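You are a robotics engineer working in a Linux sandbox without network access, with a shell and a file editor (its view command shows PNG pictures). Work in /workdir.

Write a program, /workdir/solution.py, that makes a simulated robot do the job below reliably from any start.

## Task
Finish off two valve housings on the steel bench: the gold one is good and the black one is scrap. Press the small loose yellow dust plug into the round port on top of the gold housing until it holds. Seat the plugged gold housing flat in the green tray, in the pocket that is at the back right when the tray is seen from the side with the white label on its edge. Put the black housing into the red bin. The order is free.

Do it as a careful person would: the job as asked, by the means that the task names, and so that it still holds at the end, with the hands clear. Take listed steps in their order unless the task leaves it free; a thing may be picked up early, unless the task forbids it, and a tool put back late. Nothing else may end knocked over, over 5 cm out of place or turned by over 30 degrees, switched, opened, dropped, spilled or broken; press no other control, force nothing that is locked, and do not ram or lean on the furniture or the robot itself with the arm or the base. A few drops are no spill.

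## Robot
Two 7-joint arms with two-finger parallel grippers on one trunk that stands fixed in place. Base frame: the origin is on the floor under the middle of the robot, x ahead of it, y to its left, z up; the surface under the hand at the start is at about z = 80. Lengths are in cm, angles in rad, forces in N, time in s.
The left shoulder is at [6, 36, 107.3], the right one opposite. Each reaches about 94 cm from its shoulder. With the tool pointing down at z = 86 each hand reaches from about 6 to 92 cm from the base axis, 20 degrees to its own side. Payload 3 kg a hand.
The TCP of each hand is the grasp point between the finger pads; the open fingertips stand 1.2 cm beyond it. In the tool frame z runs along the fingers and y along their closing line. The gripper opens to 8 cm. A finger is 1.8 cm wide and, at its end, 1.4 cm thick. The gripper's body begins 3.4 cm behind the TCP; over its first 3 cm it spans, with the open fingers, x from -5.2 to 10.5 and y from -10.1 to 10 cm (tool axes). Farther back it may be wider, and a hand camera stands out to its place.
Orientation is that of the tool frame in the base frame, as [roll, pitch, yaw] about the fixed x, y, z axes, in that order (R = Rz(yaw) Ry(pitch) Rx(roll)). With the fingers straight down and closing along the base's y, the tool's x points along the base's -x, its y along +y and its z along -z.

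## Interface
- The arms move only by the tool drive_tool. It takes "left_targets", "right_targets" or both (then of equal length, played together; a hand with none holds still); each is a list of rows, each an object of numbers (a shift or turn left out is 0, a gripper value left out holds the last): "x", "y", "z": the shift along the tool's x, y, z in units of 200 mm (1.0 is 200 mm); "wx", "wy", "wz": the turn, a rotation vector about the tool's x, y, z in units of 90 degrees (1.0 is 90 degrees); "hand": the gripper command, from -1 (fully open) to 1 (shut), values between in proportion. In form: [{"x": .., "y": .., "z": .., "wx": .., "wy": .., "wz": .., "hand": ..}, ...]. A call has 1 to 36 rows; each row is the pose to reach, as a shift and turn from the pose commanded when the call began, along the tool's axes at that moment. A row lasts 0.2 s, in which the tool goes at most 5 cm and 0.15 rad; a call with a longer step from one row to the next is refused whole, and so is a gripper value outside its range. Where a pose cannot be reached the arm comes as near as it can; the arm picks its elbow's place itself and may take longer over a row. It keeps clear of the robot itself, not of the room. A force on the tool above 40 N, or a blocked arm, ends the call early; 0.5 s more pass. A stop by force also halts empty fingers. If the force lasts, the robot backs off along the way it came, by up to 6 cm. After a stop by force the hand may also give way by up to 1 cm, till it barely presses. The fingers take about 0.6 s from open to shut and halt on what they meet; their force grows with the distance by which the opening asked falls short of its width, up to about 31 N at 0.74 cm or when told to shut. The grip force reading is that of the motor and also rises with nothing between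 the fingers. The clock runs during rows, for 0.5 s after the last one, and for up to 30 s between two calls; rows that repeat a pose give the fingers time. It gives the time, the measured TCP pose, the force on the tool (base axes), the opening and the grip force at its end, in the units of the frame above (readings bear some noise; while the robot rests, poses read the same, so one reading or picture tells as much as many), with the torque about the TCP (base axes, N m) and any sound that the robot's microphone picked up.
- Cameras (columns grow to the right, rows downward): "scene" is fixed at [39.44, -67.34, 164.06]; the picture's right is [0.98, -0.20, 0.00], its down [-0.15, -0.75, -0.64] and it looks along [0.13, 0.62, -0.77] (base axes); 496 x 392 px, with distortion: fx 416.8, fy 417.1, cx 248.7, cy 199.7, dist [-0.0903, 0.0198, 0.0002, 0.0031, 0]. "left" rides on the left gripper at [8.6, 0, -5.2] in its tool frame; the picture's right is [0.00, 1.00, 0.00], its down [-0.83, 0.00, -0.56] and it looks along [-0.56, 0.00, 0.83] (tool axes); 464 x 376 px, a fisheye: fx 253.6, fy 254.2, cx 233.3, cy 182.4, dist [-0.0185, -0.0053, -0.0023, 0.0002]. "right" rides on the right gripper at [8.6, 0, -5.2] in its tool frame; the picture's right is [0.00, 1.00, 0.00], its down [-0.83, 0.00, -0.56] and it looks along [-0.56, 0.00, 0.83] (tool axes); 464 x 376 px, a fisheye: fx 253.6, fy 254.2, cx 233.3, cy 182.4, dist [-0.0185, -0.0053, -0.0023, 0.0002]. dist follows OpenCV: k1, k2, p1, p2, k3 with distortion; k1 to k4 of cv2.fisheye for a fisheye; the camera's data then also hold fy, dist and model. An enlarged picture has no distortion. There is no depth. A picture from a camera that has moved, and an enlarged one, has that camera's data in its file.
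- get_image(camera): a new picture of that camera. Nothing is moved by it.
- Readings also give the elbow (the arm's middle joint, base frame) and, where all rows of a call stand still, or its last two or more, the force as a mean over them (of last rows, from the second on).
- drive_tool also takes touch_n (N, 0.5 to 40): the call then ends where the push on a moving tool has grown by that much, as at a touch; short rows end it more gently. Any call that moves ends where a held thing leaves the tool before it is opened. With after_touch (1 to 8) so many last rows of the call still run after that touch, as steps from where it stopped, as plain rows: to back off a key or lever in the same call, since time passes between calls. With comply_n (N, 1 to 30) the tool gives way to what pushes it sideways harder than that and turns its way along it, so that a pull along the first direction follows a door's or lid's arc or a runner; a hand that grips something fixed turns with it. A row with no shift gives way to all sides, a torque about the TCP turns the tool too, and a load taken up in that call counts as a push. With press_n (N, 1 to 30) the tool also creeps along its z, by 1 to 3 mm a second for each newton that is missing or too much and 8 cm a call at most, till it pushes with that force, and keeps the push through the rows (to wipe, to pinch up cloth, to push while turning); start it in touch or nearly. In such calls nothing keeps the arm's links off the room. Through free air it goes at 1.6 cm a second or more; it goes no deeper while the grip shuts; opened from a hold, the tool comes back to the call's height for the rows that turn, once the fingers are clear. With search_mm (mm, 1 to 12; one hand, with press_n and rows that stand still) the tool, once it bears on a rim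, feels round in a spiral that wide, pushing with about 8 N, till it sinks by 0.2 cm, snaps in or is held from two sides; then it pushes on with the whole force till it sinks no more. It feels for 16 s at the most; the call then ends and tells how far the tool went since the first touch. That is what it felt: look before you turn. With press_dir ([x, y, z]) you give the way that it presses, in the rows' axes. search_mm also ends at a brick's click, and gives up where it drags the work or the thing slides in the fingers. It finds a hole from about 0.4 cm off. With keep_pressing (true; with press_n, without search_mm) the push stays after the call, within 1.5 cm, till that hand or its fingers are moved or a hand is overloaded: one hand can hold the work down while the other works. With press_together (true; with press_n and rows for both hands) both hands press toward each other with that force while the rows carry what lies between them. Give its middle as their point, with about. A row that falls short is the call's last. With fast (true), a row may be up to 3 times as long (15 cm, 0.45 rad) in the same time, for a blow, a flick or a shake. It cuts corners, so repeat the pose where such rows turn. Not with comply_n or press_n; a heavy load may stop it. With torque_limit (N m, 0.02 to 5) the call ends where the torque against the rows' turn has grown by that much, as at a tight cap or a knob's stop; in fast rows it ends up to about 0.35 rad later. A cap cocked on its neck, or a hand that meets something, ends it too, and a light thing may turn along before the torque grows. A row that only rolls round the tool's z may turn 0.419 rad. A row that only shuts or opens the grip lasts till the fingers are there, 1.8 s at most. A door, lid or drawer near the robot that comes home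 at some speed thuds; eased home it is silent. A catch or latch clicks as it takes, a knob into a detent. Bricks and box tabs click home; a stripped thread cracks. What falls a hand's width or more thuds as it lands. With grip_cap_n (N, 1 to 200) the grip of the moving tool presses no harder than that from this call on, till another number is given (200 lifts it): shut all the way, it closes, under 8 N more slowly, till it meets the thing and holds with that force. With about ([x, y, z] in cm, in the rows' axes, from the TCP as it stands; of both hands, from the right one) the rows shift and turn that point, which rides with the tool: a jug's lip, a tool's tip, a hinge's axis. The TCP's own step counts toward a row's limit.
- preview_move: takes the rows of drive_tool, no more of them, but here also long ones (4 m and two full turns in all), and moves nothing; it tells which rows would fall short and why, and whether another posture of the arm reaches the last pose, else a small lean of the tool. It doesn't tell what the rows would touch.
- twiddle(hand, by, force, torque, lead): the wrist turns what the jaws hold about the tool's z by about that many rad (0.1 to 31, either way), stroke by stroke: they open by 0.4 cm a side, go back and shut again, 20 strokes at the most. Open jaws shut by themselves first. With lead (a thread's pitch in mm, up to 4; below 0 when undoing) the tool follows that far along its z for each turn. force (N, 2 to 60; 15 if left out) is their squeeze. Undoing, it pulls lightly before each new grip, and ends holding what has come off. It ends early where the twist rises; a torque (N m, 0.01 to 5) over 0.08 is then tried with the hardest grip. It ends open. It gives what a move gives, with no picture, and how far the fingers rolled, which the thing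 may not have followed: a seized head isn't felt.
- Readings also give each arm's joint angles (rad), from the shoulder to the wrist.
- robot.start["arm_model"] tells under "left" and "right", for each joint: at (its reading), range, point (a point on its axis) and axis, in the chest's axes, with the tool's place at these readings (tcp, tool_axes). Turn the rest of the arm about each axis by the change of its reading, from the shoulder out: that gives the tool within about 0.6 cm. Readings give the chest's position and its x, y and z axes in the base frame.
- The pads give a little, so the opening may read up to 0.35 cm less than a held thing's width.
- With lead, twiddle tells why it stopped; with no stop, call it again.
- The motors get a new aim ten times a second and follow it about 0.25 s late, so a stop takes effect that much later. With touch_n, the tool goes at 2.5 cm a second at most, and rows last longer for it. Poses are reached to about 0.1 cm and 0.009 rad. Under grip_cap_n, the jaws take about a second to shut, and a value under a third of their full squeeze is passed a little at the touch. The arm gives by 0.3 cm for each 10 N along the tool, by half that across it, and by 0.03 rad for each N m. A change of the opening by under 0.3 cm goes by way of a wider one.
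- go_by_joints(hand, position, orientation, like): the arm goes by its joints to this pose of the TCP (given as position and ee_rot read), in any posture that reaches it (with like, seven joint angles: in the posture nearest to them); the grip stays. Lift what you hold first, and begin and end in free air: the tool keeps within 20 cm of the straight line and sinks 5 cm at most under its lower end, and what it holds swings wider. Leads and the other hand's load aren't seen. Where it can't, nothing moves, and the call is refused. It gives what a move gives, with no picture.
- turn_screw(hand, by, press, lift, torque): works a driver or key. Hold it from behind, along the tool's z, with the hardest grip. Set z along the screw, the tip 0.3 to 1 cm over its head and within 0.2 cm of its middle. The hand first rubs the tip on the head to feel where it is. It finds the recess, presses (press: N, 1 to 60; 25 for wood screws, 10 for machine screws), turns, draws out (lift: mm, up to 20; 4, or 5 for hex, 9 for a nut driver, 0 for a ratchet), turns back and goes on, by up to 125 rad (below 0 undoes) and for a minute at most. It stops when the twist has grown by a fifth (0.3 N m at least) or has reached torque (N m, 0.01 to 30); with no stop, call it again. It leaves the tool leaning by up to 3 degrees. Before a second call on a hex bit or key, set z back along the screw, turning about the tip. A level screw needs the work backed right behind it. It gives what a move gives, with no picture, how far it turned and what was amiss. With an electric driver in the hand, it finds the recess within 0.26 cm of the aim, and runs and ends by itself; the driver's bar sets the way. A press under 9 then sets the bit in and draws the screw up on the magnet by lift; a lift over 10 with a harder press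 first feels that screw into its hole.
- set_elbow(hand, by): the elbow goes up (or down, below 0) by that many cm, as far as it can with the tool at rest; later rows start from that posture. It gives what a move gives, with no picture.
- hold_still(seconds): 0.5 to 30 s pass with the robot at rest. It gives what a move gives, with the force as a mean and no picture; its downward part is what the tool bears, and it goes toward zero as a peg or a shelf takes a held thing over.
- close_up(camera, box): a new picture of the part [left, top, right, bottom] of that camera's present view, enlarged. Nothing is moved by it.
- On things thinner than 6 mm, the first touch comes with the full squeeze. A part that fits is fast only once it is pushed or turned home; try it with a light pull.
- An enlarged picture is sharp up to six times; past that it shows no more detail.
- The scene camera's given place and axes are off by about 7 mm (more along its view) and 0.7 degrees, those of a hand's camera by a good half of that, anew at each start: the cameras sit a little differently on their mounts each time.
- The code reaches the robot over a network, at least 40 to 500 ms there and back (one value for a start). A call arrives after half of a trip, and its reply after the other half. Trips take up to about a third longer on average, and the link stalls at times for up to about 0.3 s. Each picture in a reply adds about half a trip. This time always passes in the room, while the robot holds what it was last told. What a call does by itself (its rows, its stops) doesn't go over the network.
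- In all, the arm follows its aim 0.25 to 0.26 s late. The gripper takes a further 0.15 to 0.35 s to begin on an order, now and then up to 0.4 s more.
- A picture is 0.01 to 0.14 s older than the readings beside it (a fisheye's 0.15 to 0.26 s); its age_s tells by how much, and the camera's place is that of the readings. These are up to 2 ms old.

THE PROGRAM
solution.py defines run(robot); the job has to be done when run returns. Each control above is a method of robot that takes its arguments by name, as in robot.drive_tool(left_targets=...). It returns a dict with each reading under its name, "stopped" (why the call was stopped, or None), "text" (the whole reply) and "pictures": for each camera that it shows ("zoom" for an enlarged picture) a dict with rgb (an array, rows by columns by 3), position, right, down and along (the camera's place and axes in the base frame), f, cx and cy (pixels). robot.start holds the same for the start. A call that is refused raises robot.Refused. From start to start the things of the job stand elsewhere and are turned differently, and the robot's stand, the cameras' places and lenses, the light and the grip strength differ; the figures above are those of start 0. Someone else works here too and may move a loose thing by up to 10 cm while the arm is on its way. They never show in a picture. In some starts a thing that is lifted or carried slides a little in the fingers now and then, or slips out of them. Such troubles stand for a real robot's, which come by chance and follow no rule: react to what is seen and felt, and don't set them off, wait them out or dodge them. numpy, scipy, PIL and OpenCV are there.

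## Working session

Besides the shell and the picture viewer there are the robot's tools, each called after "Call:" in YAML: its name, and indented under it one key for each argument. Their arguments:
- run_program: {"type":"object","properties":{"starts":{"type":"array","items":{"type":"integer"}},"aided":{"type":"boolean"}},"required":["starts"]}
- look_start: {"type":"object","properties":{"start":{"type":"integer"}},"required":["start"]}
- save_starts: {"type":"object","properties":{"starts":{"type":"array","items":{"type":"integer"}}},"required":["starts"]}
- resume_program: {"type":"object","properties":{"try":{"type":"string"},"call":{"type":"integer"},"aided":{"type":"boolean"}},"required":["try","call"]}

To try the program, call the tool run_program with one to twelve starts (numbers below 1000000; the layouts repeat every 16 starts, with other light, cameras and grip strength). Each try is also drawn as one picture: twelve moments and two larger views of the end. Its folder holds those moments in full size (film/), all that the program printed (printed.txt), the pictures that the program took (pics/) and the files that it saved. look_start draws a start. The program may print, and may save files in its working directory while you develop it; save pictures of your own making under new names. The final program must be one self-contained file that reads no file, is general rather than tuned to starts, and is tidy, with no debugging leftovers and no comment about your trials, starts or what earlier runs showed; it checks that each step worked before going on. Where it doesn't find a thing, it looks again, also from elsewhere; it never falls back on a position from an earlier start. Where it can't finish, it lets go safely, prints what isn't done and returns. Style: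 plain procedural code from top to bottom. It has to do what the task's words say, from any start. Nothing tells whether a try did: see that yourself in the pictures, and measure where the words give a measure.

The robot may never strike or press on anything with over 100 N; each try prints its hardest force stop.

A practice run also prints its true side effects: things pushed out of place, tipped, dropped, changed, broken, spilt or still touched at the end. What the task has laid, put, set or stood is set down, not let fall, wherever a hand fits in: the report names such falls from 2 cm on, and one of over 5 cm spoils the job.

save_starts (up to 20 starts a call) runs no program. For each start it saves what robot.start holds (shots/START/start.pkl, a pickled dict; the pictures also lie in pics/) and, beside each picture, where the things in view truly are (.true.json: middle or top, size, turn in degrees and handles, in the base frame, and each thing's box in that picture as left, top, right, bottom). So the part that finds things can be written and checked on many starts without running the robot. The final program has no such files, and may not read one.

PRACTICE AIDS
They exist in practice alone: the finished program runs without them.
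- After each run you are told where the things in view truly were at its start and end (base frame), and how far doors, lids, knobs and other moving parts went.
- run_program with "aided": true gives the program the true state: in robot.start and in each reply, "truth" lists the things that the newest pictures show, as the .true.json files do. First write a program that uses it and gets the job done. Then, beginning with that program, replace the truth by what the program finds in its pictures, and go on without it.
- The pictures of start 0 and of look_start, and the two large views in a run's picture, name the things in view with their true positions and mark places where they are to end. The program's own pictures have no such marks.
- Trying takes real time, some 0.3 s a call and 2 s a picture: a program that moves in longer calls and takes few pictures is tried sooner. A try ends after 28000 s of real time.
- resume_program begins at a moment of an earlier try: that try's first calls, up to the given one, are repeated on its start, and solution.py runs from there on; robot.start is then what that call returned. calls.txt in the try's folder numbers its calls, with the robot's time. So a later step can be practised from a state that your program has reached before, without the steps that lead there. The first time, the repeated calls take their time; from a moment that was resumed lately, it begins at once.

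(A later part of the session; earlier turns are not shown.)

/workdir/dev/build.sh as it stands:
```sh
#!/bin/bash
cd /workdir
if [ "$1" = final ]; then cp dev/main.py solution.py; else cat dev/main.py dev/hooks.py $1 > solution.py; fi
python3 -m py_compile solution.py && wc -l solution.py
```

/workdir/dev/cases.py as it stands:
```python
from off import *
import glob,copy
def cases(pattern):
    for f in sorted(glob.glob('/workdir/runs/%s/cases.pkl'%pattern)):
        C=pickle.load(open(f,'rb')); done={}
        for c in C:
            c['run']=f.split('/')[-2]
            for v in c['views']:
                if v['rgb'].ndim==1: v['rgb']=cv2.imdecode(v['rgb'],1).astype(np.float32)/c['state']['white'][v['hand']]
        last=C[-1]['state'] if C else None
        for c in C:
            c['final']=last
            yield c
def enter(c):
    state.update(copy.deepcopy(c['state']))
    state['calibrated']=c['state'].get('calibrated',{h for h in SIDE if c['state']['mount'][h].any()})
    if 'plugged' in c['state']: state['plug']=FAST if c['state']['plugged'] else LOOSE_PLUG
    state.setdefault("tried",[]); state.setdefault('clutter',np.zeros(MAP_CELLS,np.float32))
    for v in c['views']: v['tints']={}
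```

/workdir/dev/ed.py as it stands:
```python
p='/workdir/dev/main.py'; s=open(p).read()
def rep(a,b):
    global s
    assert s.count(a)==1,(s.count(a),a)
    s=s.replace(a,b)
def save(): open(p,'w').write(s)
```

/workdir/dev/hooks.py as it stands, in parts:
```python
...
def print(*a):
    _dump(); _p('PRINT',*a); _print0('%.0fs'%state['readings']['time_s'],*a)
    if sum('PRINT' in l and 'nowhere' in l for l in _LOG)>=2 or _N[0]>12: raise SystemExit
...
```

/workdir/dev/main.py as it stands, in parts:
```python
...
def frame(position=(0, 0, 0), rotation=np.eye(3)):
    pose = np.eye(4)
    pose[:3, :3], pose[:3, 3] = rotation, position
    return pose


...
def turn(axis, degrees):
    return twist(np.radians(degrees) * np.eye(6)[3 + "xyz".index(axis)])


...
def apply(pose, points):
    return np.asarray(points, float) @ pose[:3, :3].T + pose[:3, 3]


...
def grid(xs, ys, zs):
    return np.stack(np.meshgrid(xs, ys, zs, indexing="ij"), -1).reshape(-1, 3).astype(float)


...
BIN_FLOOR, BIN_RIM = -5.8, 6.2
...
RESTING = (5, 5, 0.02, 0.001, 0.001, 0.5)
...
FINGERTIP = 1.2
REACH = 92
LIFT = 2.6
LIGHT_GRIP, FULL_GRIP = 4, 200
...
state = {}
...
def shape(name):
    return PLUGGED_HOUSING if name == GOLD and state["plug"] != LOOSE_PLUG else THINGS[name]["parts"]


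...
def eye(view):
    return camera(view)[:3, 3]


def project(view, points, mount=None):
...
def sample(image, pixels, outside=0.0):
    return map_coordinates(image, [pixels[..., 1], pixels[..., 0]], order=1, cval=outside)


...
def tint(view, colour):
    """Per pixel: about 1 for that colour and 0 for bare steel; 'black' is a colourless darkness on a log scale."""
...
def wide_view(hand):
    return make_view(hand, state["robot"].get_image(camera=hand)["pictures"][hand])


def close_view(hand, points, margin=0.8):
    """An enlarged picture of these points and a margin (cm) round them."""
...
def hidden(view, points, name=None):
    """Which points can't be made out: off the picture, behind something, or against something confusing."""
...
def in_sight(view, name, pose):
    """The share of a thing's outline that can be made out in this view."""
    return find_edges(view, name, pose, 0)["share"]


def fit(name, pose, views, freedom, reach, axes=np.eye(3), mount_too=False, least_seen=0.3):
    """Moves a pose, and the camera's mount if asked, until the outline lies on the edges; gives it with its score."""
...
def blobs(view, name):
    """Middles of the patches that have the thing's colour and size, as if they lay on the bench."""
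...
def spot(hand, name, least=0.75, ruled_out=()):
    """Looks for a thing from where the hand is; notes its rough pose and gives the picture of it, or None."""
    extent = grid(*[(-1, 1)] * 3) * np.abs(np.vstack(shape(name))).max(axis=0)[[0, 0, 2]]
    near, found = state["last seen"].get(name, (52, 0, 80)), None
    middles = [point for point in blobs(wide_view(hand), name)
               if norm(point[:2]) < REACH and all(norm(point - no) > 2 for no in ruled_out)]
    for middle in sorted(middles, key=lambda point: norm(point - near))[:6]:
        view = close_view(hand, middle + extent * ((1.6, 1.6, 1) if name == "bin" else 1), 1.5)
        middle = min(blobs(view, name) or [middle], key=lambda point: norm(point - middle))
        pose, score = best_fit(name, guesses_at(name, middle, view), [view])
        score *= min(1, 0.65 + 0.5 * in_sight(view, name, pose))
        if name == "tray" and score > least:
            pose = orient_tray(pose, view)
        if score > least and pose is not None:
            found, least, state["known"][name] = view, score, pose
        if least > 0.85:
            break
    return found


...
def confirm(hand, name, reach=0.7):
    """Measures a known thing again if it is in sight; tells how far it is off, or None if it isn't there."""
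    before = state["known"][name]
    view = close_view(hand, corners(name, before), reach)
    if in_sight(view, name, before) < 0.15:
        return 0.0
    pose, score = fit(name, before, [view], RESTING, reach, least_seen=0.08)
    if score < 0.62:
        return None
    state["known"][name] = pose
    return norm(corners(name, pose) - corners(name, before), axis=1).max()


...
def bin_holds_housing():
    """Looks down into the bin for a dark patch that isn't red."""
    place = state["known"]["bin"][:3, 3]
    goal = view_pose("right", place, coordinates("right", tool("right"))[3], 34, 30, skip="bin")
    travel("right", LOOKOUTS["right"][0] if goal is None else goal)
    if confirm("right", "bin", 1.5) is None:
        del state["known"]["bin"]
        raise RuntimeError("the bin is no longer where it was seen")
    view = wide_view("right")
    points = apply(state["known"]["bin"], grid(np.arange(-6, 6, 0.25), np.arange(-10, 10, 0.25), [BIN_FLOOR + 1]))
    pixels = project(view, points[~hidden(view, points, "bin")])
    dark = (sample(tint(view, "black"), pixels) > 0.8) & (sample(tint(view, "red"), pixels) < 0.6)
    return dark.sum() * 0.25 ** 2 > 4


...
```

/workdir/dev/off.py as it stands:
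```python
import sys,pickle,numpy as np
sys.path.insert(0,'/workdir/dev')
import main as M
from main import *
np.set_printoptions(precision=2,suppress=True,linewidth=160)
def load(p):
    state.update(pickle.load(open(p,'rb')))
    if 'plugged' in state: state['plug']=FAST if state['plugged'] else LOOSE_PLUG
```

```bash
cd /workdir; awk '$1>=95 && $1<=185' runs/021_start19/log.txt | cut -c1-230 | grep -v "set_opening" | head -70
```

```text
   97   r feel 10 [52.3 -5.1 82.6 71.3 -7 0] w 5.22 F [0 0 -1] j [-0.2 0.4 -0.5]
   97 #22 confirm black [52.95 -3.14 81.11][71 0 0] S0.98 err[-0.1 0.1 0] T(71.0,0)  
   98   r settle 3 [52.3 -5.1 82.4 71.3 -7 0] w 5.22 F [1 0 1] j [-0.2 0.4 -0.5]
  102   r squeeze 4 [52.3 -5.1 82.4 71.3 -7 0] w 2.75 F [0 0 0] j [-0.2 0.4 -0.5]
  103   r rise 4 [52.3 -5 85.1 71.3 -7 0] w 2.75 F [-1 -1 -1] j [-0.2 0.4 -0.6]
  108   r travel 20 [56.4 -34.6 98.8 -8.7 11.9 -0.1] w 2.75 F [-1 0 -1] j [0 1.1 0.2]
  108 #23 confirm bin [59.31 -38.55 86.24][171 0 0] S0.66 err[0.5 2.4 0] T(-8.0,0)  
  109   r settle 3 [56.4 -35.7 98.2 -9.1 11.9 -0.1] w 2.75 F [-1 0 -2] j [0 1.1 0.1]
  113   r feel 20 [56.4 -35.7 91.6 -9.1 11.9 -0.1] w 0.0 F [1 0 0] j [0 0.9 0.1] !! stopped in row 17 (right hand): the held thing left the tool; the commanded pose is now the measured one
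  113 PRINT Could not put the black housing into the bin this time: the black housing slipped out of the fingers
  115   r travel 8 [62.8 -40.6 107 -29.1 33.8 -0.1] w 0.0 F [1 0 -1] j [0.2 1.8 0.4]
  115 #24 confirm bin [59.2 -38.25 86.23][172 0 0] S0.73 err[0.4 2.6 0] T(-8.0,0)  
  120   r travel 9 [55 -28 114 -0.2 15 0] w 7.97 F [1 0 -1] j [0 1.5 0.1]
  120 #25 spot black [52.89 -35.83 81.1][-7 0 0] S0.56 err[-1.1 -0.7 -2.3] T(-121.0,90)  
  120 #26 spot black [51.69 -43.19 81.1][30 0 0] S0.02 err[-2.3 -8.1 -2.3] T(-121.0,90)  
  120 #27 spot black [84.52 -25.12 83.04][101 90 81] S0.56 err[21.8 -18.1 1.9] T(-19.0,0)  
  120 #28 spot black [78.29 15.7 83.04][-36 90 -77] S0.28 err[15.6 22.7 1.9] T(-19.0,0)  
  124   r travel 9 [48 -4 111.9 20 28.1 -0.1] w 7.97 F [-1 -1 0] j [0.1 1.8 0.3]
  124 #29 spot black [44.69 -14.52 83.26][90 6 -1] S0.84 err[-18 -7.5 2.2] T(-19.0,0)  
  128   r travel 10 [37.9 -12.1 96.1 39 -10 -0.2] w 7.97 F [0 -1 -1] j [0.3 0.5 -0.2]
  128 #30 measure black [45.14 -15.03 81.49][90 0 90] S0.34 err[-17.6 -8 0.4] T(-19.0,0)  
  132   r travel 13 [48.8 -16.2 100.5 -21 10.1 0] w 7.97 F [-1 0 0] j [0.2 1 0.7]
  132 #31 measure black [44.65 -15.18 81.08][91 0 0] S0.53 err[-18.1 -8.2 0] T(-19.0,0)  
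  137   r travel 20 [49.9 -12.5 93.2 109 9.8 0.1] w 7.97 F [0 0 0] j [-0.3 0.8 -1.2]
  137 #32 measure black [45.14 -15.05 81.41][90 0 90] S0.25 err[-17.6 -8 0.3] T(-19.0,0)  
  141   r travel 13 [42 -13.9 96.4 169 27.9 -0.3] w 7.97 F [0 0 0] j [-0.6 0.3 -1.8]
  141 #33 measure black [44.85 -15.17 81.1][90 0 0] S0.33 err[-17.9 -8.2 0] T(-19.0,0)  
  145   r travel 10 [68.1 -12 110 120 29.9 0.2] w 7.97 F [0 0 1] j [-0.7 1.3 -1.3]
  145 #34 spot black [52.85 -35.49 83.04][138 90 50] S0.31 err[-1.2 -0.4 -0.4] T(-121.0,90)  
  145 #35 spot black [44.56 -14.84 81.1][102 0 0] S0.34 err[-18.1 -7.8 0] T(-19.0,0)  
  145 #36 spot black [82.16 -24.61 81.1][33 0 0] S0.66 err[19.5 -17.6 0] T(-19.0,0)  
  151   r travel 19 [54 -44 115.9 -0.2 24.8 0] w 7.97 F [-1 0 0] j [-0.1 1.8 -0.1]
  151 #37 spot black [54.02 -35.04 83.04][-162 90 -155] S0.96 err[0 0.1 -0.4] T(-121.0,90)  
  151 #38 spot black [72.78 -42.75 81.1][93 0 0] S0.56 err[18.8 -7.6 -2.3] T(-121.0,90)  
  151 #39 spot black [84.52 -24.71 81.44][44 0 90] S0.27 err[21.8 -17.7 0.3] T(-19.0,0)  
  151 #40 spot black [23.54 -44.86 84.26][86 -7 -28] S0.90 err[-30.5 -9.8 0.9] T(-121.0,90)  
  151 #41 spot black [79.74 17.53 83.04][143 90 135] S0.33 err[17 24.5 1.9] T(-19.0,0)  
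  158   r travel 12 [28.1 -39 100.8 -13.5 -3.3 0.2] w 7.97 F [0 0 1] j [0.9 1.7 -0.7] !! right hand out of reach, approached as far as the arm can: row 9 (row 9: joint 4 at its end (1 is at the shoulder); short by 3.6 cm and 0.07 
  158 PRINT Could not put the black housing into the bin this time: the right hand did not get to its goal (it is not where it was sent)
  161   r travel 10 [55 -28.1 114.1 -0.2 14.9 -0.2] w 7.97 F [0 1 0] j [0.7 1.9 -0.5]
  161 #42 spot black [52.9 -35.81 81.1][173 0 0] S0.55 err[-1.1 -0.7 -2.3] T(-121.0,90)  
  161 #43 spot black [84.54 -25.12 83.04][111 90 91] S0.56 err[21.8 -18.1 1.9] T(-19.0,0)  
  161 #44 spot black [80.49 15.53 81.1][2 0 0] S0.50 err[17.8 22.5 0] T(-19.0,0)  
  165   r travel 9 [48 -4 112.1 20.1 28.1 -0.3] w 7.97 F [-1 0 0] j [0.8 2.1 -0.3]
  169   r travel 16 [68 -11.9 110 119.8 29.7 0.2] w 7.97 F [0 0 0] j [0.3 1.2 -1.9]
  169 #45 spot black [52.42 -37.47 81.44][48 0 90] S0.14 err[-1.6 -2.4 -2] T(-121.0,90)  
  169 #46 spot black [45.07 -17.74 81.1][90 0 0] S0.33 err[-8.9 17.4 -2.3] T(-121.0,90)  
  169 #47 spot black [82.28 -24.63 81.1][33 0 0] S0.66 err[19.6 -17.6 0] T(-19.0,0)  
  176   r travel 19 [54 -44 115.9 0.1 25 0.1] w 7.97 F [0 0 -1] j [0.6 2 -0.8]
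  176 #48 spot black [54.03 -35.06 83.04][-168 90 -161] S1.00 err[0 0 -0.4] T(-121.0,90)  
  176 #49 spot black [72.76 -42.57 81.1][93 0 0] S0.56 err[18.8 -7.5 -2.3] T(-121.0,90)  
  176 #50 spot black [82.51 -24.81 81.1][165 0 0] S0.29 err[19.8 -17.8 0] T(-19.0,0)  
  176 #51 spot black [77.9 13.55 84.39][-8 90 -102] S0.28 err[15.2 20.5 3.3] T(-19.0,0)  
  182   r travel 9 [59.7 -31.4 96.2 -33.9 18.2 -0.3] w 7.97 F [0 0 0] j [1.1 1.7 -0.1]
  182 #52 measure black [53.99 -35.27 83.04][65 90 72] S0.93 err[0 -0.2 -0.4] T(-121.0,90)  
  185   r travel 7 [54.9 -28.2 114 0.1 14.9 -0.2] w 7.97 F [-1 -1 0] j [0.8 1.9 -0.5]
  185 #53 spot bin [59.47 -37.44 86.23][171 0 0] S0.92 err[0.7 3.5 0] T(-8.0,0)  
```

```bash
cd /workdir; grep " bin \[" runs/021_start19/log.txt | cut -c1-120; cd dev; python3 show.py 021_start19:0,$(grep " bin \[" ../runs/021_start19/log.txt | sed 's/.*#\([0-9]*\).*/\1/' | tail -n +2 | tr '\n' ',' | sed 's/,$//')
```

```text
    3 #0 spot bin [59.19 -40.77 84.85][-8 0 0] S0.82 err[0.4 0.1 -1.4] T(-8.0,0)  
   32 #10 spot bin [59 -40.9 86.24][-8 0 0] S0.92 err[0.2 0 0] T(-8.0,0)  
   51 #14 spot bin [59.01 -40.91 86.24][-8 0 0] S0.91 err[0.2 0 0] T(-8.0,0)  
   74 #17 confirm bin [58.83 -40.9 86.26][-8 0 0] S0.99 err[0 0 0.1] T(-8.0,0)  
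   86 #20 spot bin [59.44 -37.4 86.23][171 0 0] S0.89 err[0.6 3.5 0] T(-8.0,0)  
  108 #23 confirm bin [59.31 -38.55 86.24][171 0 0] S0.66 err[0.5 2.4 0] T(-8.0,0)  
  115 #24 confirm bin [59.2 -38.25 86.23][172 0 0] S0.73 err[0.4 2.6 0] T(-8.0,0)  
  185 #53 spot bin [59.47 -37.44 86.23][171 0 0] S0.92 err[0.7 3.5 0] T(-8.0,0)  
```

View /workdir/view/a.jpg

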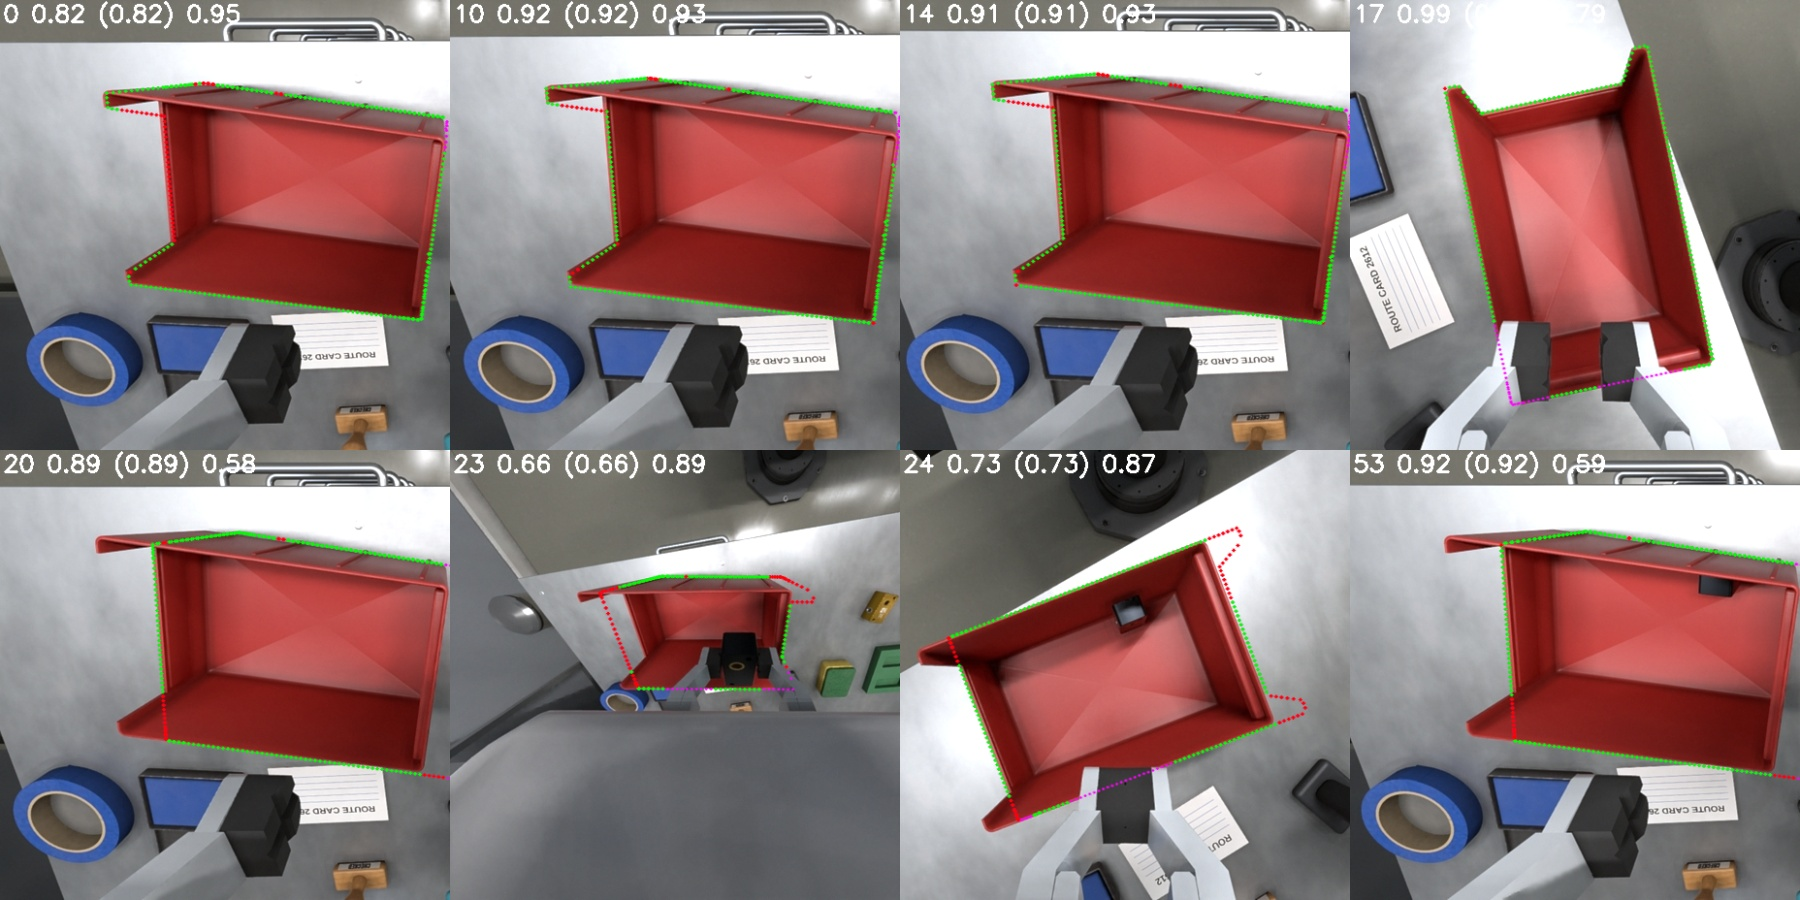

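```bash
cd /workdir/dev; python3 - <<'E'
from ed import *
rep('''    pose, score = fit(name, before, [view], RESTING, reach, least_seen=0.08)
''','''    play = 1.5 * norm(before[:3, 3] - eye(view)) / view["f"]     # holds still what the view tells little about
    freedom = (play, play, *RESTING[2:5], play / np.abs(np.vstack(shape(name))).max())
    pose, score = fit(name, before, [view], freedom, reach, least_seen=0.08)
''')
rep('''    near, found = state["last seen"].get(name, (52, 0, 80)), None
    middles = [point for point in blobs(wide_view(hand), name)
               if norm(point[:2]) < REACH and all(norm(point - no) > 2 for no in ruled_out)]
''','''    near, whole, found = state["last seen"].get(name, (52, 0, 80)), wide_view(hand), None
    middles = [point for point in blobs(whole, name)
               if point[0] > NEAREST and norm(point[:2]) < FARTHEST and all(norm(point - no) > 2 for no in ruled_out)]
''')
rep('''        view = close_view(hand, middle + extent * ((1.6, 1.6, 1) if name == "bin" else 1), 1.5)
''','''        view = whole if name == "bin" else close_view(hand, middle + extent, 1.5)
''')
rep('''REACH = 92
''','''NEAREST, FARTHEST = 33, 92                # where things can lie: ahead of the trunk, and within the arms' reach
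''')
save()
E
cat > t11.py <<'E'
from cases import *
import sys,collections
R=collections.defaultdict(list)
for c in cases(sys.argv[1]):
    if c['who']!='confirm' or not c['true']: continue
    enter(c); name=c['name']; view=c['views'][0]; before=c['a0']; reach=c['rest'][1]
    play = 1.5 * norm(before[:3, 3] - eye(view)) / view["f"]
    freedom = (play, play, *RESTING[2:5], play / np.abs(np.vstack(shape(name))).max())
    p,s=fit(name,before,[view],freedom,reach,least_seen=0.08)
    p0,s0=fit(name,before,[view],RESTING,reach,least_seen=0.08)
    t=c['true']['centre']; e=lambda p:norm((p[:3,3]-t)[:2])
    R[name].append((e(before),e(p0),e(p)))
    if name=='tray' or (abs(e(p)-e(p0))>0.08 and max(s,s0)>0.6) or (s<0.8 and e(before)<1): print(c['run'],c['n'],name[:5],'share %.2f before %.2f free %.2f S%.2f held %.2f S%.2f'%(in_sight(view,name,before),e(before),e(p0),s0,e(p),s))
for k,v in R.items(): print(k,np.median(v,0))
E
python3 t11.py '021*'
cat > t12.py <<'E'
from cases import *
import sys
for c in cases(sys.argv[1]):
    if c['name']!='bin' or not c['true'] or c['who']!='confirm': continue
    enter(c); view=c['views'][0]
    if state['held']['right']: continue
    t=c['true']; state['known']['bin']=frame(t['centre'])@turn('z',t['yaw'])
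    points = apply(state["known"]["bin"], grid(np.arange(-6, 6, 0.25), np.arange(-10, 10, 0.25), [BIN_FLOOR + 1]))
    px=project(view, points[~hidden(view, points, "bin")]); r=sample(tint(view,'red'),px); b=sample(tint(view,'black'),px)
    print(c['run'],c['n'],'seen %.0f'%(len(px)/16),'old %.1f'%(((b>0.8)&(r<0.6)).sum()/16),'notred',[(r<x).sum()/16 for x in (0.2,0.3,0.4,0.5)],'p20 %.2f'%np.percentile(r,20))
E
python3 t12.py '02[01]*'
```

```text
021_start12 29 plug share 1.00 before 0.11 free 0.14 S0.81 held 0.13 S0.79
021_start12 46 tray share 0.48 before 0.19 free 0.05 S1.00 held 0.08 S1.00
021_start13 34 tray share 0.26 before 0.14 free 0.53 S0.98 held 0.19 S0.97
021_start13 36 tray share 0.26 before 0.53 free 0.80 S1.00 held 0.57 S1.00
021_start13 38 tray share 0.27 before 0.80 free 0.82 S1.00 held 0.79 S1.00
021_start13 40 tray share 0.28 before 0.82 free 0.80 S0.99 held 0.82 S0.99
021_start13 47 tray share 0.72 before 0.09 free 0.09 S0.99 held 0.09 S0.99
021_start14 34 tray share 0.48 before 0.26 free 0.07 S1.00 held 0.19 S1.00
021_start15 51 tray share 0.49 before 0.12 free 0.14 S1.00 held 0.15 S1.00
021_start15 53 tray share 0.87 before 0.14 free 0.12 S0.99 held 0.12 S0.99
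021_start19 23 bin share 0.87 before 3.56 free 2.41 S0.66 held 2.52 S0.65
021_start19 73 tray share 0.53 before 0.12 free 0.08 S0.99 held 0.08 S0.99
021_start21 33 tray share 0.52 before 0.12 free 0.18 S0.99 held 0.18 S0.99
021_start23 64 tray share 0.50 before 0.11 free 0.06 S1.00 held 0.09 S1.00
021_start28 34 tray share 0.47 before 0.12 free 0.17 S1.00 held 0.15 S1.00
black housing [0.08 0.09 0.08]
bin [0.21 0.18 0.17]
plug [0.12 0.14 0.14]
gold housing [0.11 0.1  0.11]
tray [0.14 0.14 0.15]
020_start10 18 seen 240 old 16.4 notred [np.float64(13.9375), np.float64(15.1875), np.float64(15.9375), np.float64(17.125)] p20 0.80
020_start11 22 seen 240 old 16.5 notred [np.float64(14.625), np.float64(15.875), np.float64(16.3125), np.float64(16.625)] p20 0.76
020_start12 21 seen 239 old 0.1 notred [np.float64(0.0), np.float64(0.0), np.float64(0.0), np.float64(0.0)] p20 0.83
020_start12 27 seen 239 old 0.1 notred [np.float64(0.0), np.float64(0.0), np.float64(0.0), np.float64(0.0)] p20 0.82
020_start12 35 seen 240 old 19.1 notred [np.float64(15.9375), np.float64(16.3125), np.float64(16.8125), np.float64(17.4375)] p20 0.83
020_start13 22 seen 240 old 13.8 notred [np.float64(14.6875), np.float64(15.25), np.float64(15.9375), np.float64(16.25)] p20 0.80
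020_start14 18 seen 240 old 16.2 notred [np.float64(14.8125), np.float64(15.4375), np.float64(16.0625), np.float64(16.375)] p20 0.79
020_start15 68 seen 240 old 15.1 notred [np.float64(12.0), np.float64(13.3125), np.float64(15.0), np.float64(16.125)] p20 0.80
020_start15 70 seen 240 old 14.2 notred [np.float64(12.4375), np.float64(13.375), np.float64(14.875), np.float64(15.1875)] p20 0.79
020_start9 18 seen 240 old 13.0 notred [np.float64(14.3125), np.float64(15.1875), np.float64(15.5625), np.float64(15.625)] p20 0.77
021_start12 21 seen 240 old 17.3 notred [np.float64(16.25), np.float64(17.0), np.float64(17.8125), np.float64(18.4375)] p20 0.83
021_start13 14 seen 240 old 16.2 notred [np.float64(15.375), np.float64(16.0625), np.float64(16.5625), np.float64(17.0625)] p20 0.79
021_start14 14 seen 240 old 16.9 notred [np.float64(14.75), np.float64(15.6875), np.float64(16.6875), np.float64(17.25)] p20 0.79
021_start15 11 seen 240 old 0.0 notred [np.float64(0.0), np.float64(0.0), np.float64(0.0), np.float64(0.0)] p20 0.85
021_start15 31 seen 240 old 14.9 notred [np.float64(12.4375), np.float64(13.9375), np.float64(15.3125), np.float64(15.5625)] p20 0.79
021_start19 17 seen 235 old 0.0 notred [np.float64(0.0), np.float64(0.0), np.float64(0.0), np.float64(0.0)] p20 0.81
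021_start19 24 seen 240 old 2.7 notred [np.float64(2.0625), np.float64(2.1875), np.float64(2.1875), np.float64(2.375)] p20 0.82
021_start21 13 seen 240 old 7.6 notred [np.float64(6.625), np.float64(6.875), np.float64(7.1875), np.float64(7.375)] p20 0.83
021_start23 13 seen 237 old 0.0 notred [np.float64(0.0), np.float64(0.0), np.float64(0.0), np.float64(6.9375)] p20 0.67
021_start23 20 seen 240 old 14.2 notred [np.float64(15.25), np.float64(15.875), np.float64(23.5625), np.float64(42.125)] p20 0.52
021_start28 14 seen 240 old 17.4 notred [np.float64(15.0625), np.float64(16.25), np.float64(17.0625), np.float64(18.0)] p20 0.81
```

```bash
cd /workdir/dev; python3 - <<'E'
from ed import *
rep('''    return dark.sum() * 0.25 ** 2 > 4''','''    return dark.sum() * 0.25 ** 2 > 1.5''')
save()
E
cd ..; awk '$1>=170 && $1<=405' runs/021_start23/log.txt | cut -c1-170 | grep -v "set_opening\|settle\| travel \| grasp \| rise " | head -90
```

```text
  173   l feel 10 [54.1 22.8 82.5 -92 0.1 0.1] w 3.58 F [0 0 0] j [-0.1 0.4 -1.3]
  173 #29 confirm plug [53.98 22.82 81.02][3 0 0] S0.99 err[0 -0.2 0] T(-90.0,0)  
  180   l squeeze 4 [54 22.8 82.2 -93.5 0.1 0] w 1.3 F [0 1 0] j [-0.1 0.4 -1.3]
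  182 #30 measure_load plug [54.05 22.77 83.64][4 0 1] S1.00 err[-0.1 -0.1 -0.1] T(-90.0,0)  inhand [0.01 -0.02 1.21][83 0 -179]
  186 PRINT Could not press the plug into the gold housing this time: the plug slipped out of the fingers
  192 #31 spot gold [46.56 4.31 81.09][-28 0 0] S1.00 err[0 -0.1 0] T(-28.0,0)  
  197 #32 measure gold [46.55 4.31 81.1][-28 0 0] S1.00 err[0 -0.1 0] T(-28.0,0)  
  204 LOOK loose -> loose
  210 #33 spot plug [46.27 10.15 80.77][30 86 180] S0.93 err[0 0 0.1] T(-58.0,93)  
  215 #34 measure plug [46.26 10.15 80.76][30 86 180] S0.98 err[0 -0.1 0.1] T(-58.0,93)  
  222 #35 confirm gold [46.55 4.29 81.1][-28 0 0] S1.00 err[-0.1 -0.1 0] T(-28.0,0)  
  227   l feel 10 [46.4 4.3 82.6 -117.8 -0.2 -0.2] w 7.98 F [0 0 0] j [-0.1 0.4 -1.3]
  227 #36 confirm gold [46.54 4.27 81.13][-28 0 0] S0.98 err[-0.1 -0.1 0] T(-28.0,0)  
  233   l squeeze 4 [46.5 4.2 82.4 -117.8 -0.2 -0.2] w 5.95 F [1 0 0] j [-0.1 0.4 -1.3]
  237 PRINT Could not press the plug into the gold housing this time: the gold housing slipped out of the fingers
  247 #37 spot gold [49.21 1.64 81.08][-29 0 0] S1.00 err[0 -0.1 0] T(-29.0,0)  
  252 #38 measure gold [49.19 1.65 81.12][-29 0 0] S1.00 err[0 -0.1 0] T(-29.0,0)  
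  256 #39 spot plug [46.28 10.14 80.77][30 86 180] S0.93 err[0 -0.1 0.1] T(-58.0,93)  
  261 #40 measure plug [46.27 10.13 80.79][30 86 180] S0.96 err[0 -0.1 0.1] T(-58.0,93)  
  279 #41 confirm plug [46.24 10.1 80.75][30 86 180] S0.95 err[-0.1 -0.1 0.1] T(-58.0,93)  
  283   l feel 10 [45.5 9.6 82.1 -149.7 46.2 -0.5] w 3.59 F [0 -1 0] j [-1.5 0.8 -0.5]
  283 #42 confirm plug [46.22 10.09 80.69][30 86 180] S0.96 err[-0.1 -0.1 0] T(-58.0,93)  
  290   l squeeze 4 [45.5 9.6 81.6 -149.7 46.2 -0.5] w 1.33 F [0 -1 1] j [-1.5 0.8 -0.5]
  299   l feel 20 [53.5 15.7 82.5 -148.2 -34.5 0.1] w 1.31 F [0 1 -1] j [0.3 1 -2.5] !! stopped in row 14 (left hand): the force on the tool changed by as much as was ask
  311 #43 spot gold [49.2 1.65 81.08][-29 0 0] S1.00 err[0 -0.1 0] T(-29.0,0)  
  316 #44 measure gold [49.2 1.66 81.12][-29 0 0] S1.00 err[0 0 0] T(-29.0,0)  
  320 #45 spot plug [52.86 15.25 81.06][3 0 0] S1.00 err[0 0 0.1] T(-90.0,0)  
  324 #46 measure plug [52.83 15.23 81.07][14 0 0] S0.98 err[-0.1 -0.1 0.1] T(-90.0,0)  
  333 #47 confirm plug [52.84 15.18 81.04][17 0 0] S0.97 err[-0.1 -0.1 0] T(-90.0,0)  
  338   l feel 10 [52.7 15.2 82.5 -99.9 -0.1 0.4] w 3.5 F [1 0 0] j [-0.3 0.5 -1.1]
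  338 #48 confirm plug [52.83 15.13 81.03][16 0 0] S0.95 err[-0.1 -0.2 0] T(-90.0,0)  
  344   l squeeze 4 [52.8 15 82.2 -100.8 -0.1 0.3] w 1.35 F [1 1 0] j [-0.3 0.5 -1.2]
  346 #49 measure_load plug [52.77 15.22 83.5][16 -1 0] S1.00 err[0 -0.2 0] T(-90.0,2)  inhand [0.11 0 1.15][63 2 180]
  349 #50 confirm gold [49.21 1.62 81.12][-29 0 0] S1.00 err[0 -0.1 0] T(-29.0,0)  
  349 #51 measure_load plug [47.95 2.04 85.03][-29 0 0] S0.99 err[-0.1 -0.1 0] T(-134.0,1)  inhand [0.17 0.07 1.08][63 2 180]
  352   l press_plug 3 [47.8 2 85.5 -145.5 -1 2.1] w 1.35 F [0 -1 1] j [-0.3 0.6 -1.6]
  356   l press_plug 5 [47.8 1.9 83.8 -145.4 -0.8 2] w 1.23 F [0 -1 1] j [-0.4 0.6 -1.6] !! the left tool went since the first touch: [-0.01, -0.02, -0.08] !! heard: snap
  356 #52 confirm gold [49.18 1.54 81.11][-28 0 0] S1.00 err[0 -0.1 0] T(-28.0,0)  
  357   l plug_holds 3 [47.8 1.9 84.4 -145.4 -0.8 2] w 1.23 F [1 1 0] j [-0.4 0.6 -1.6]
  357 #53 plug_holds gold [49.14 1.54 81.67][-28 0 -1] S1.00 err[-0.1 -0.1 0] T(-28.0,1)  
  360   l feel 9 [47.8 1.9 83.8 -145.4 -0.8 1.9] w 1.23 F [1 0 0] j [-0.4 0.6 -1.6] !! stopped in row 8 (left hand): the force on the tool changed by as much as was asked
  372 #54 spot tray [76.14 14.9 80.83][88 0 0] S0.90 err[-0.1 -0.1 0] T(-92.0,0)  
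  372 #55 spot gold [49.25 1.51 81.08][-28 0 0] S1.00 err[-0.1 -0.1 0] T(-28.0,0)  
  378 #56 measure gold [49.24 1.51 81.1][-28 0 0] S1.00 err[-0.1 -0.1 0] T(-28.0,0)  
  386 #57 confirm gold [49.25 1.52 81.09][-28 0 0] S1.00 err[-0.1 -0.1 0] T(-28.0,0)  
  390   l feel 10 [49.1 1.7 82.7 -28.4 -7.1 -0.2] w 5.21 F [0 0 0] j [-0.3 0.3 0.4]
  390 #58 confirm gold [49.3 1.53 81.09][-28 0 0] S1.00 err[0 -0.1 0] T(-28.0,0)  
  396   l squeeze 4 [49.2 1.7 82.4 -28.4 -7.1 -0.2] w 2.79 F [-1 0 1] j [-0.3 0.3 0.4]
  400 PRINT Could not seat the gold housing in the tray this time: the gold housing slipped out of the fingers
```

View /workdir/runs/021_start23/sheet1.jpg

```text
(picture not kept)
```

```bash
cd /workdir; dev/build.sh
```

```text
1497 solution.py
```

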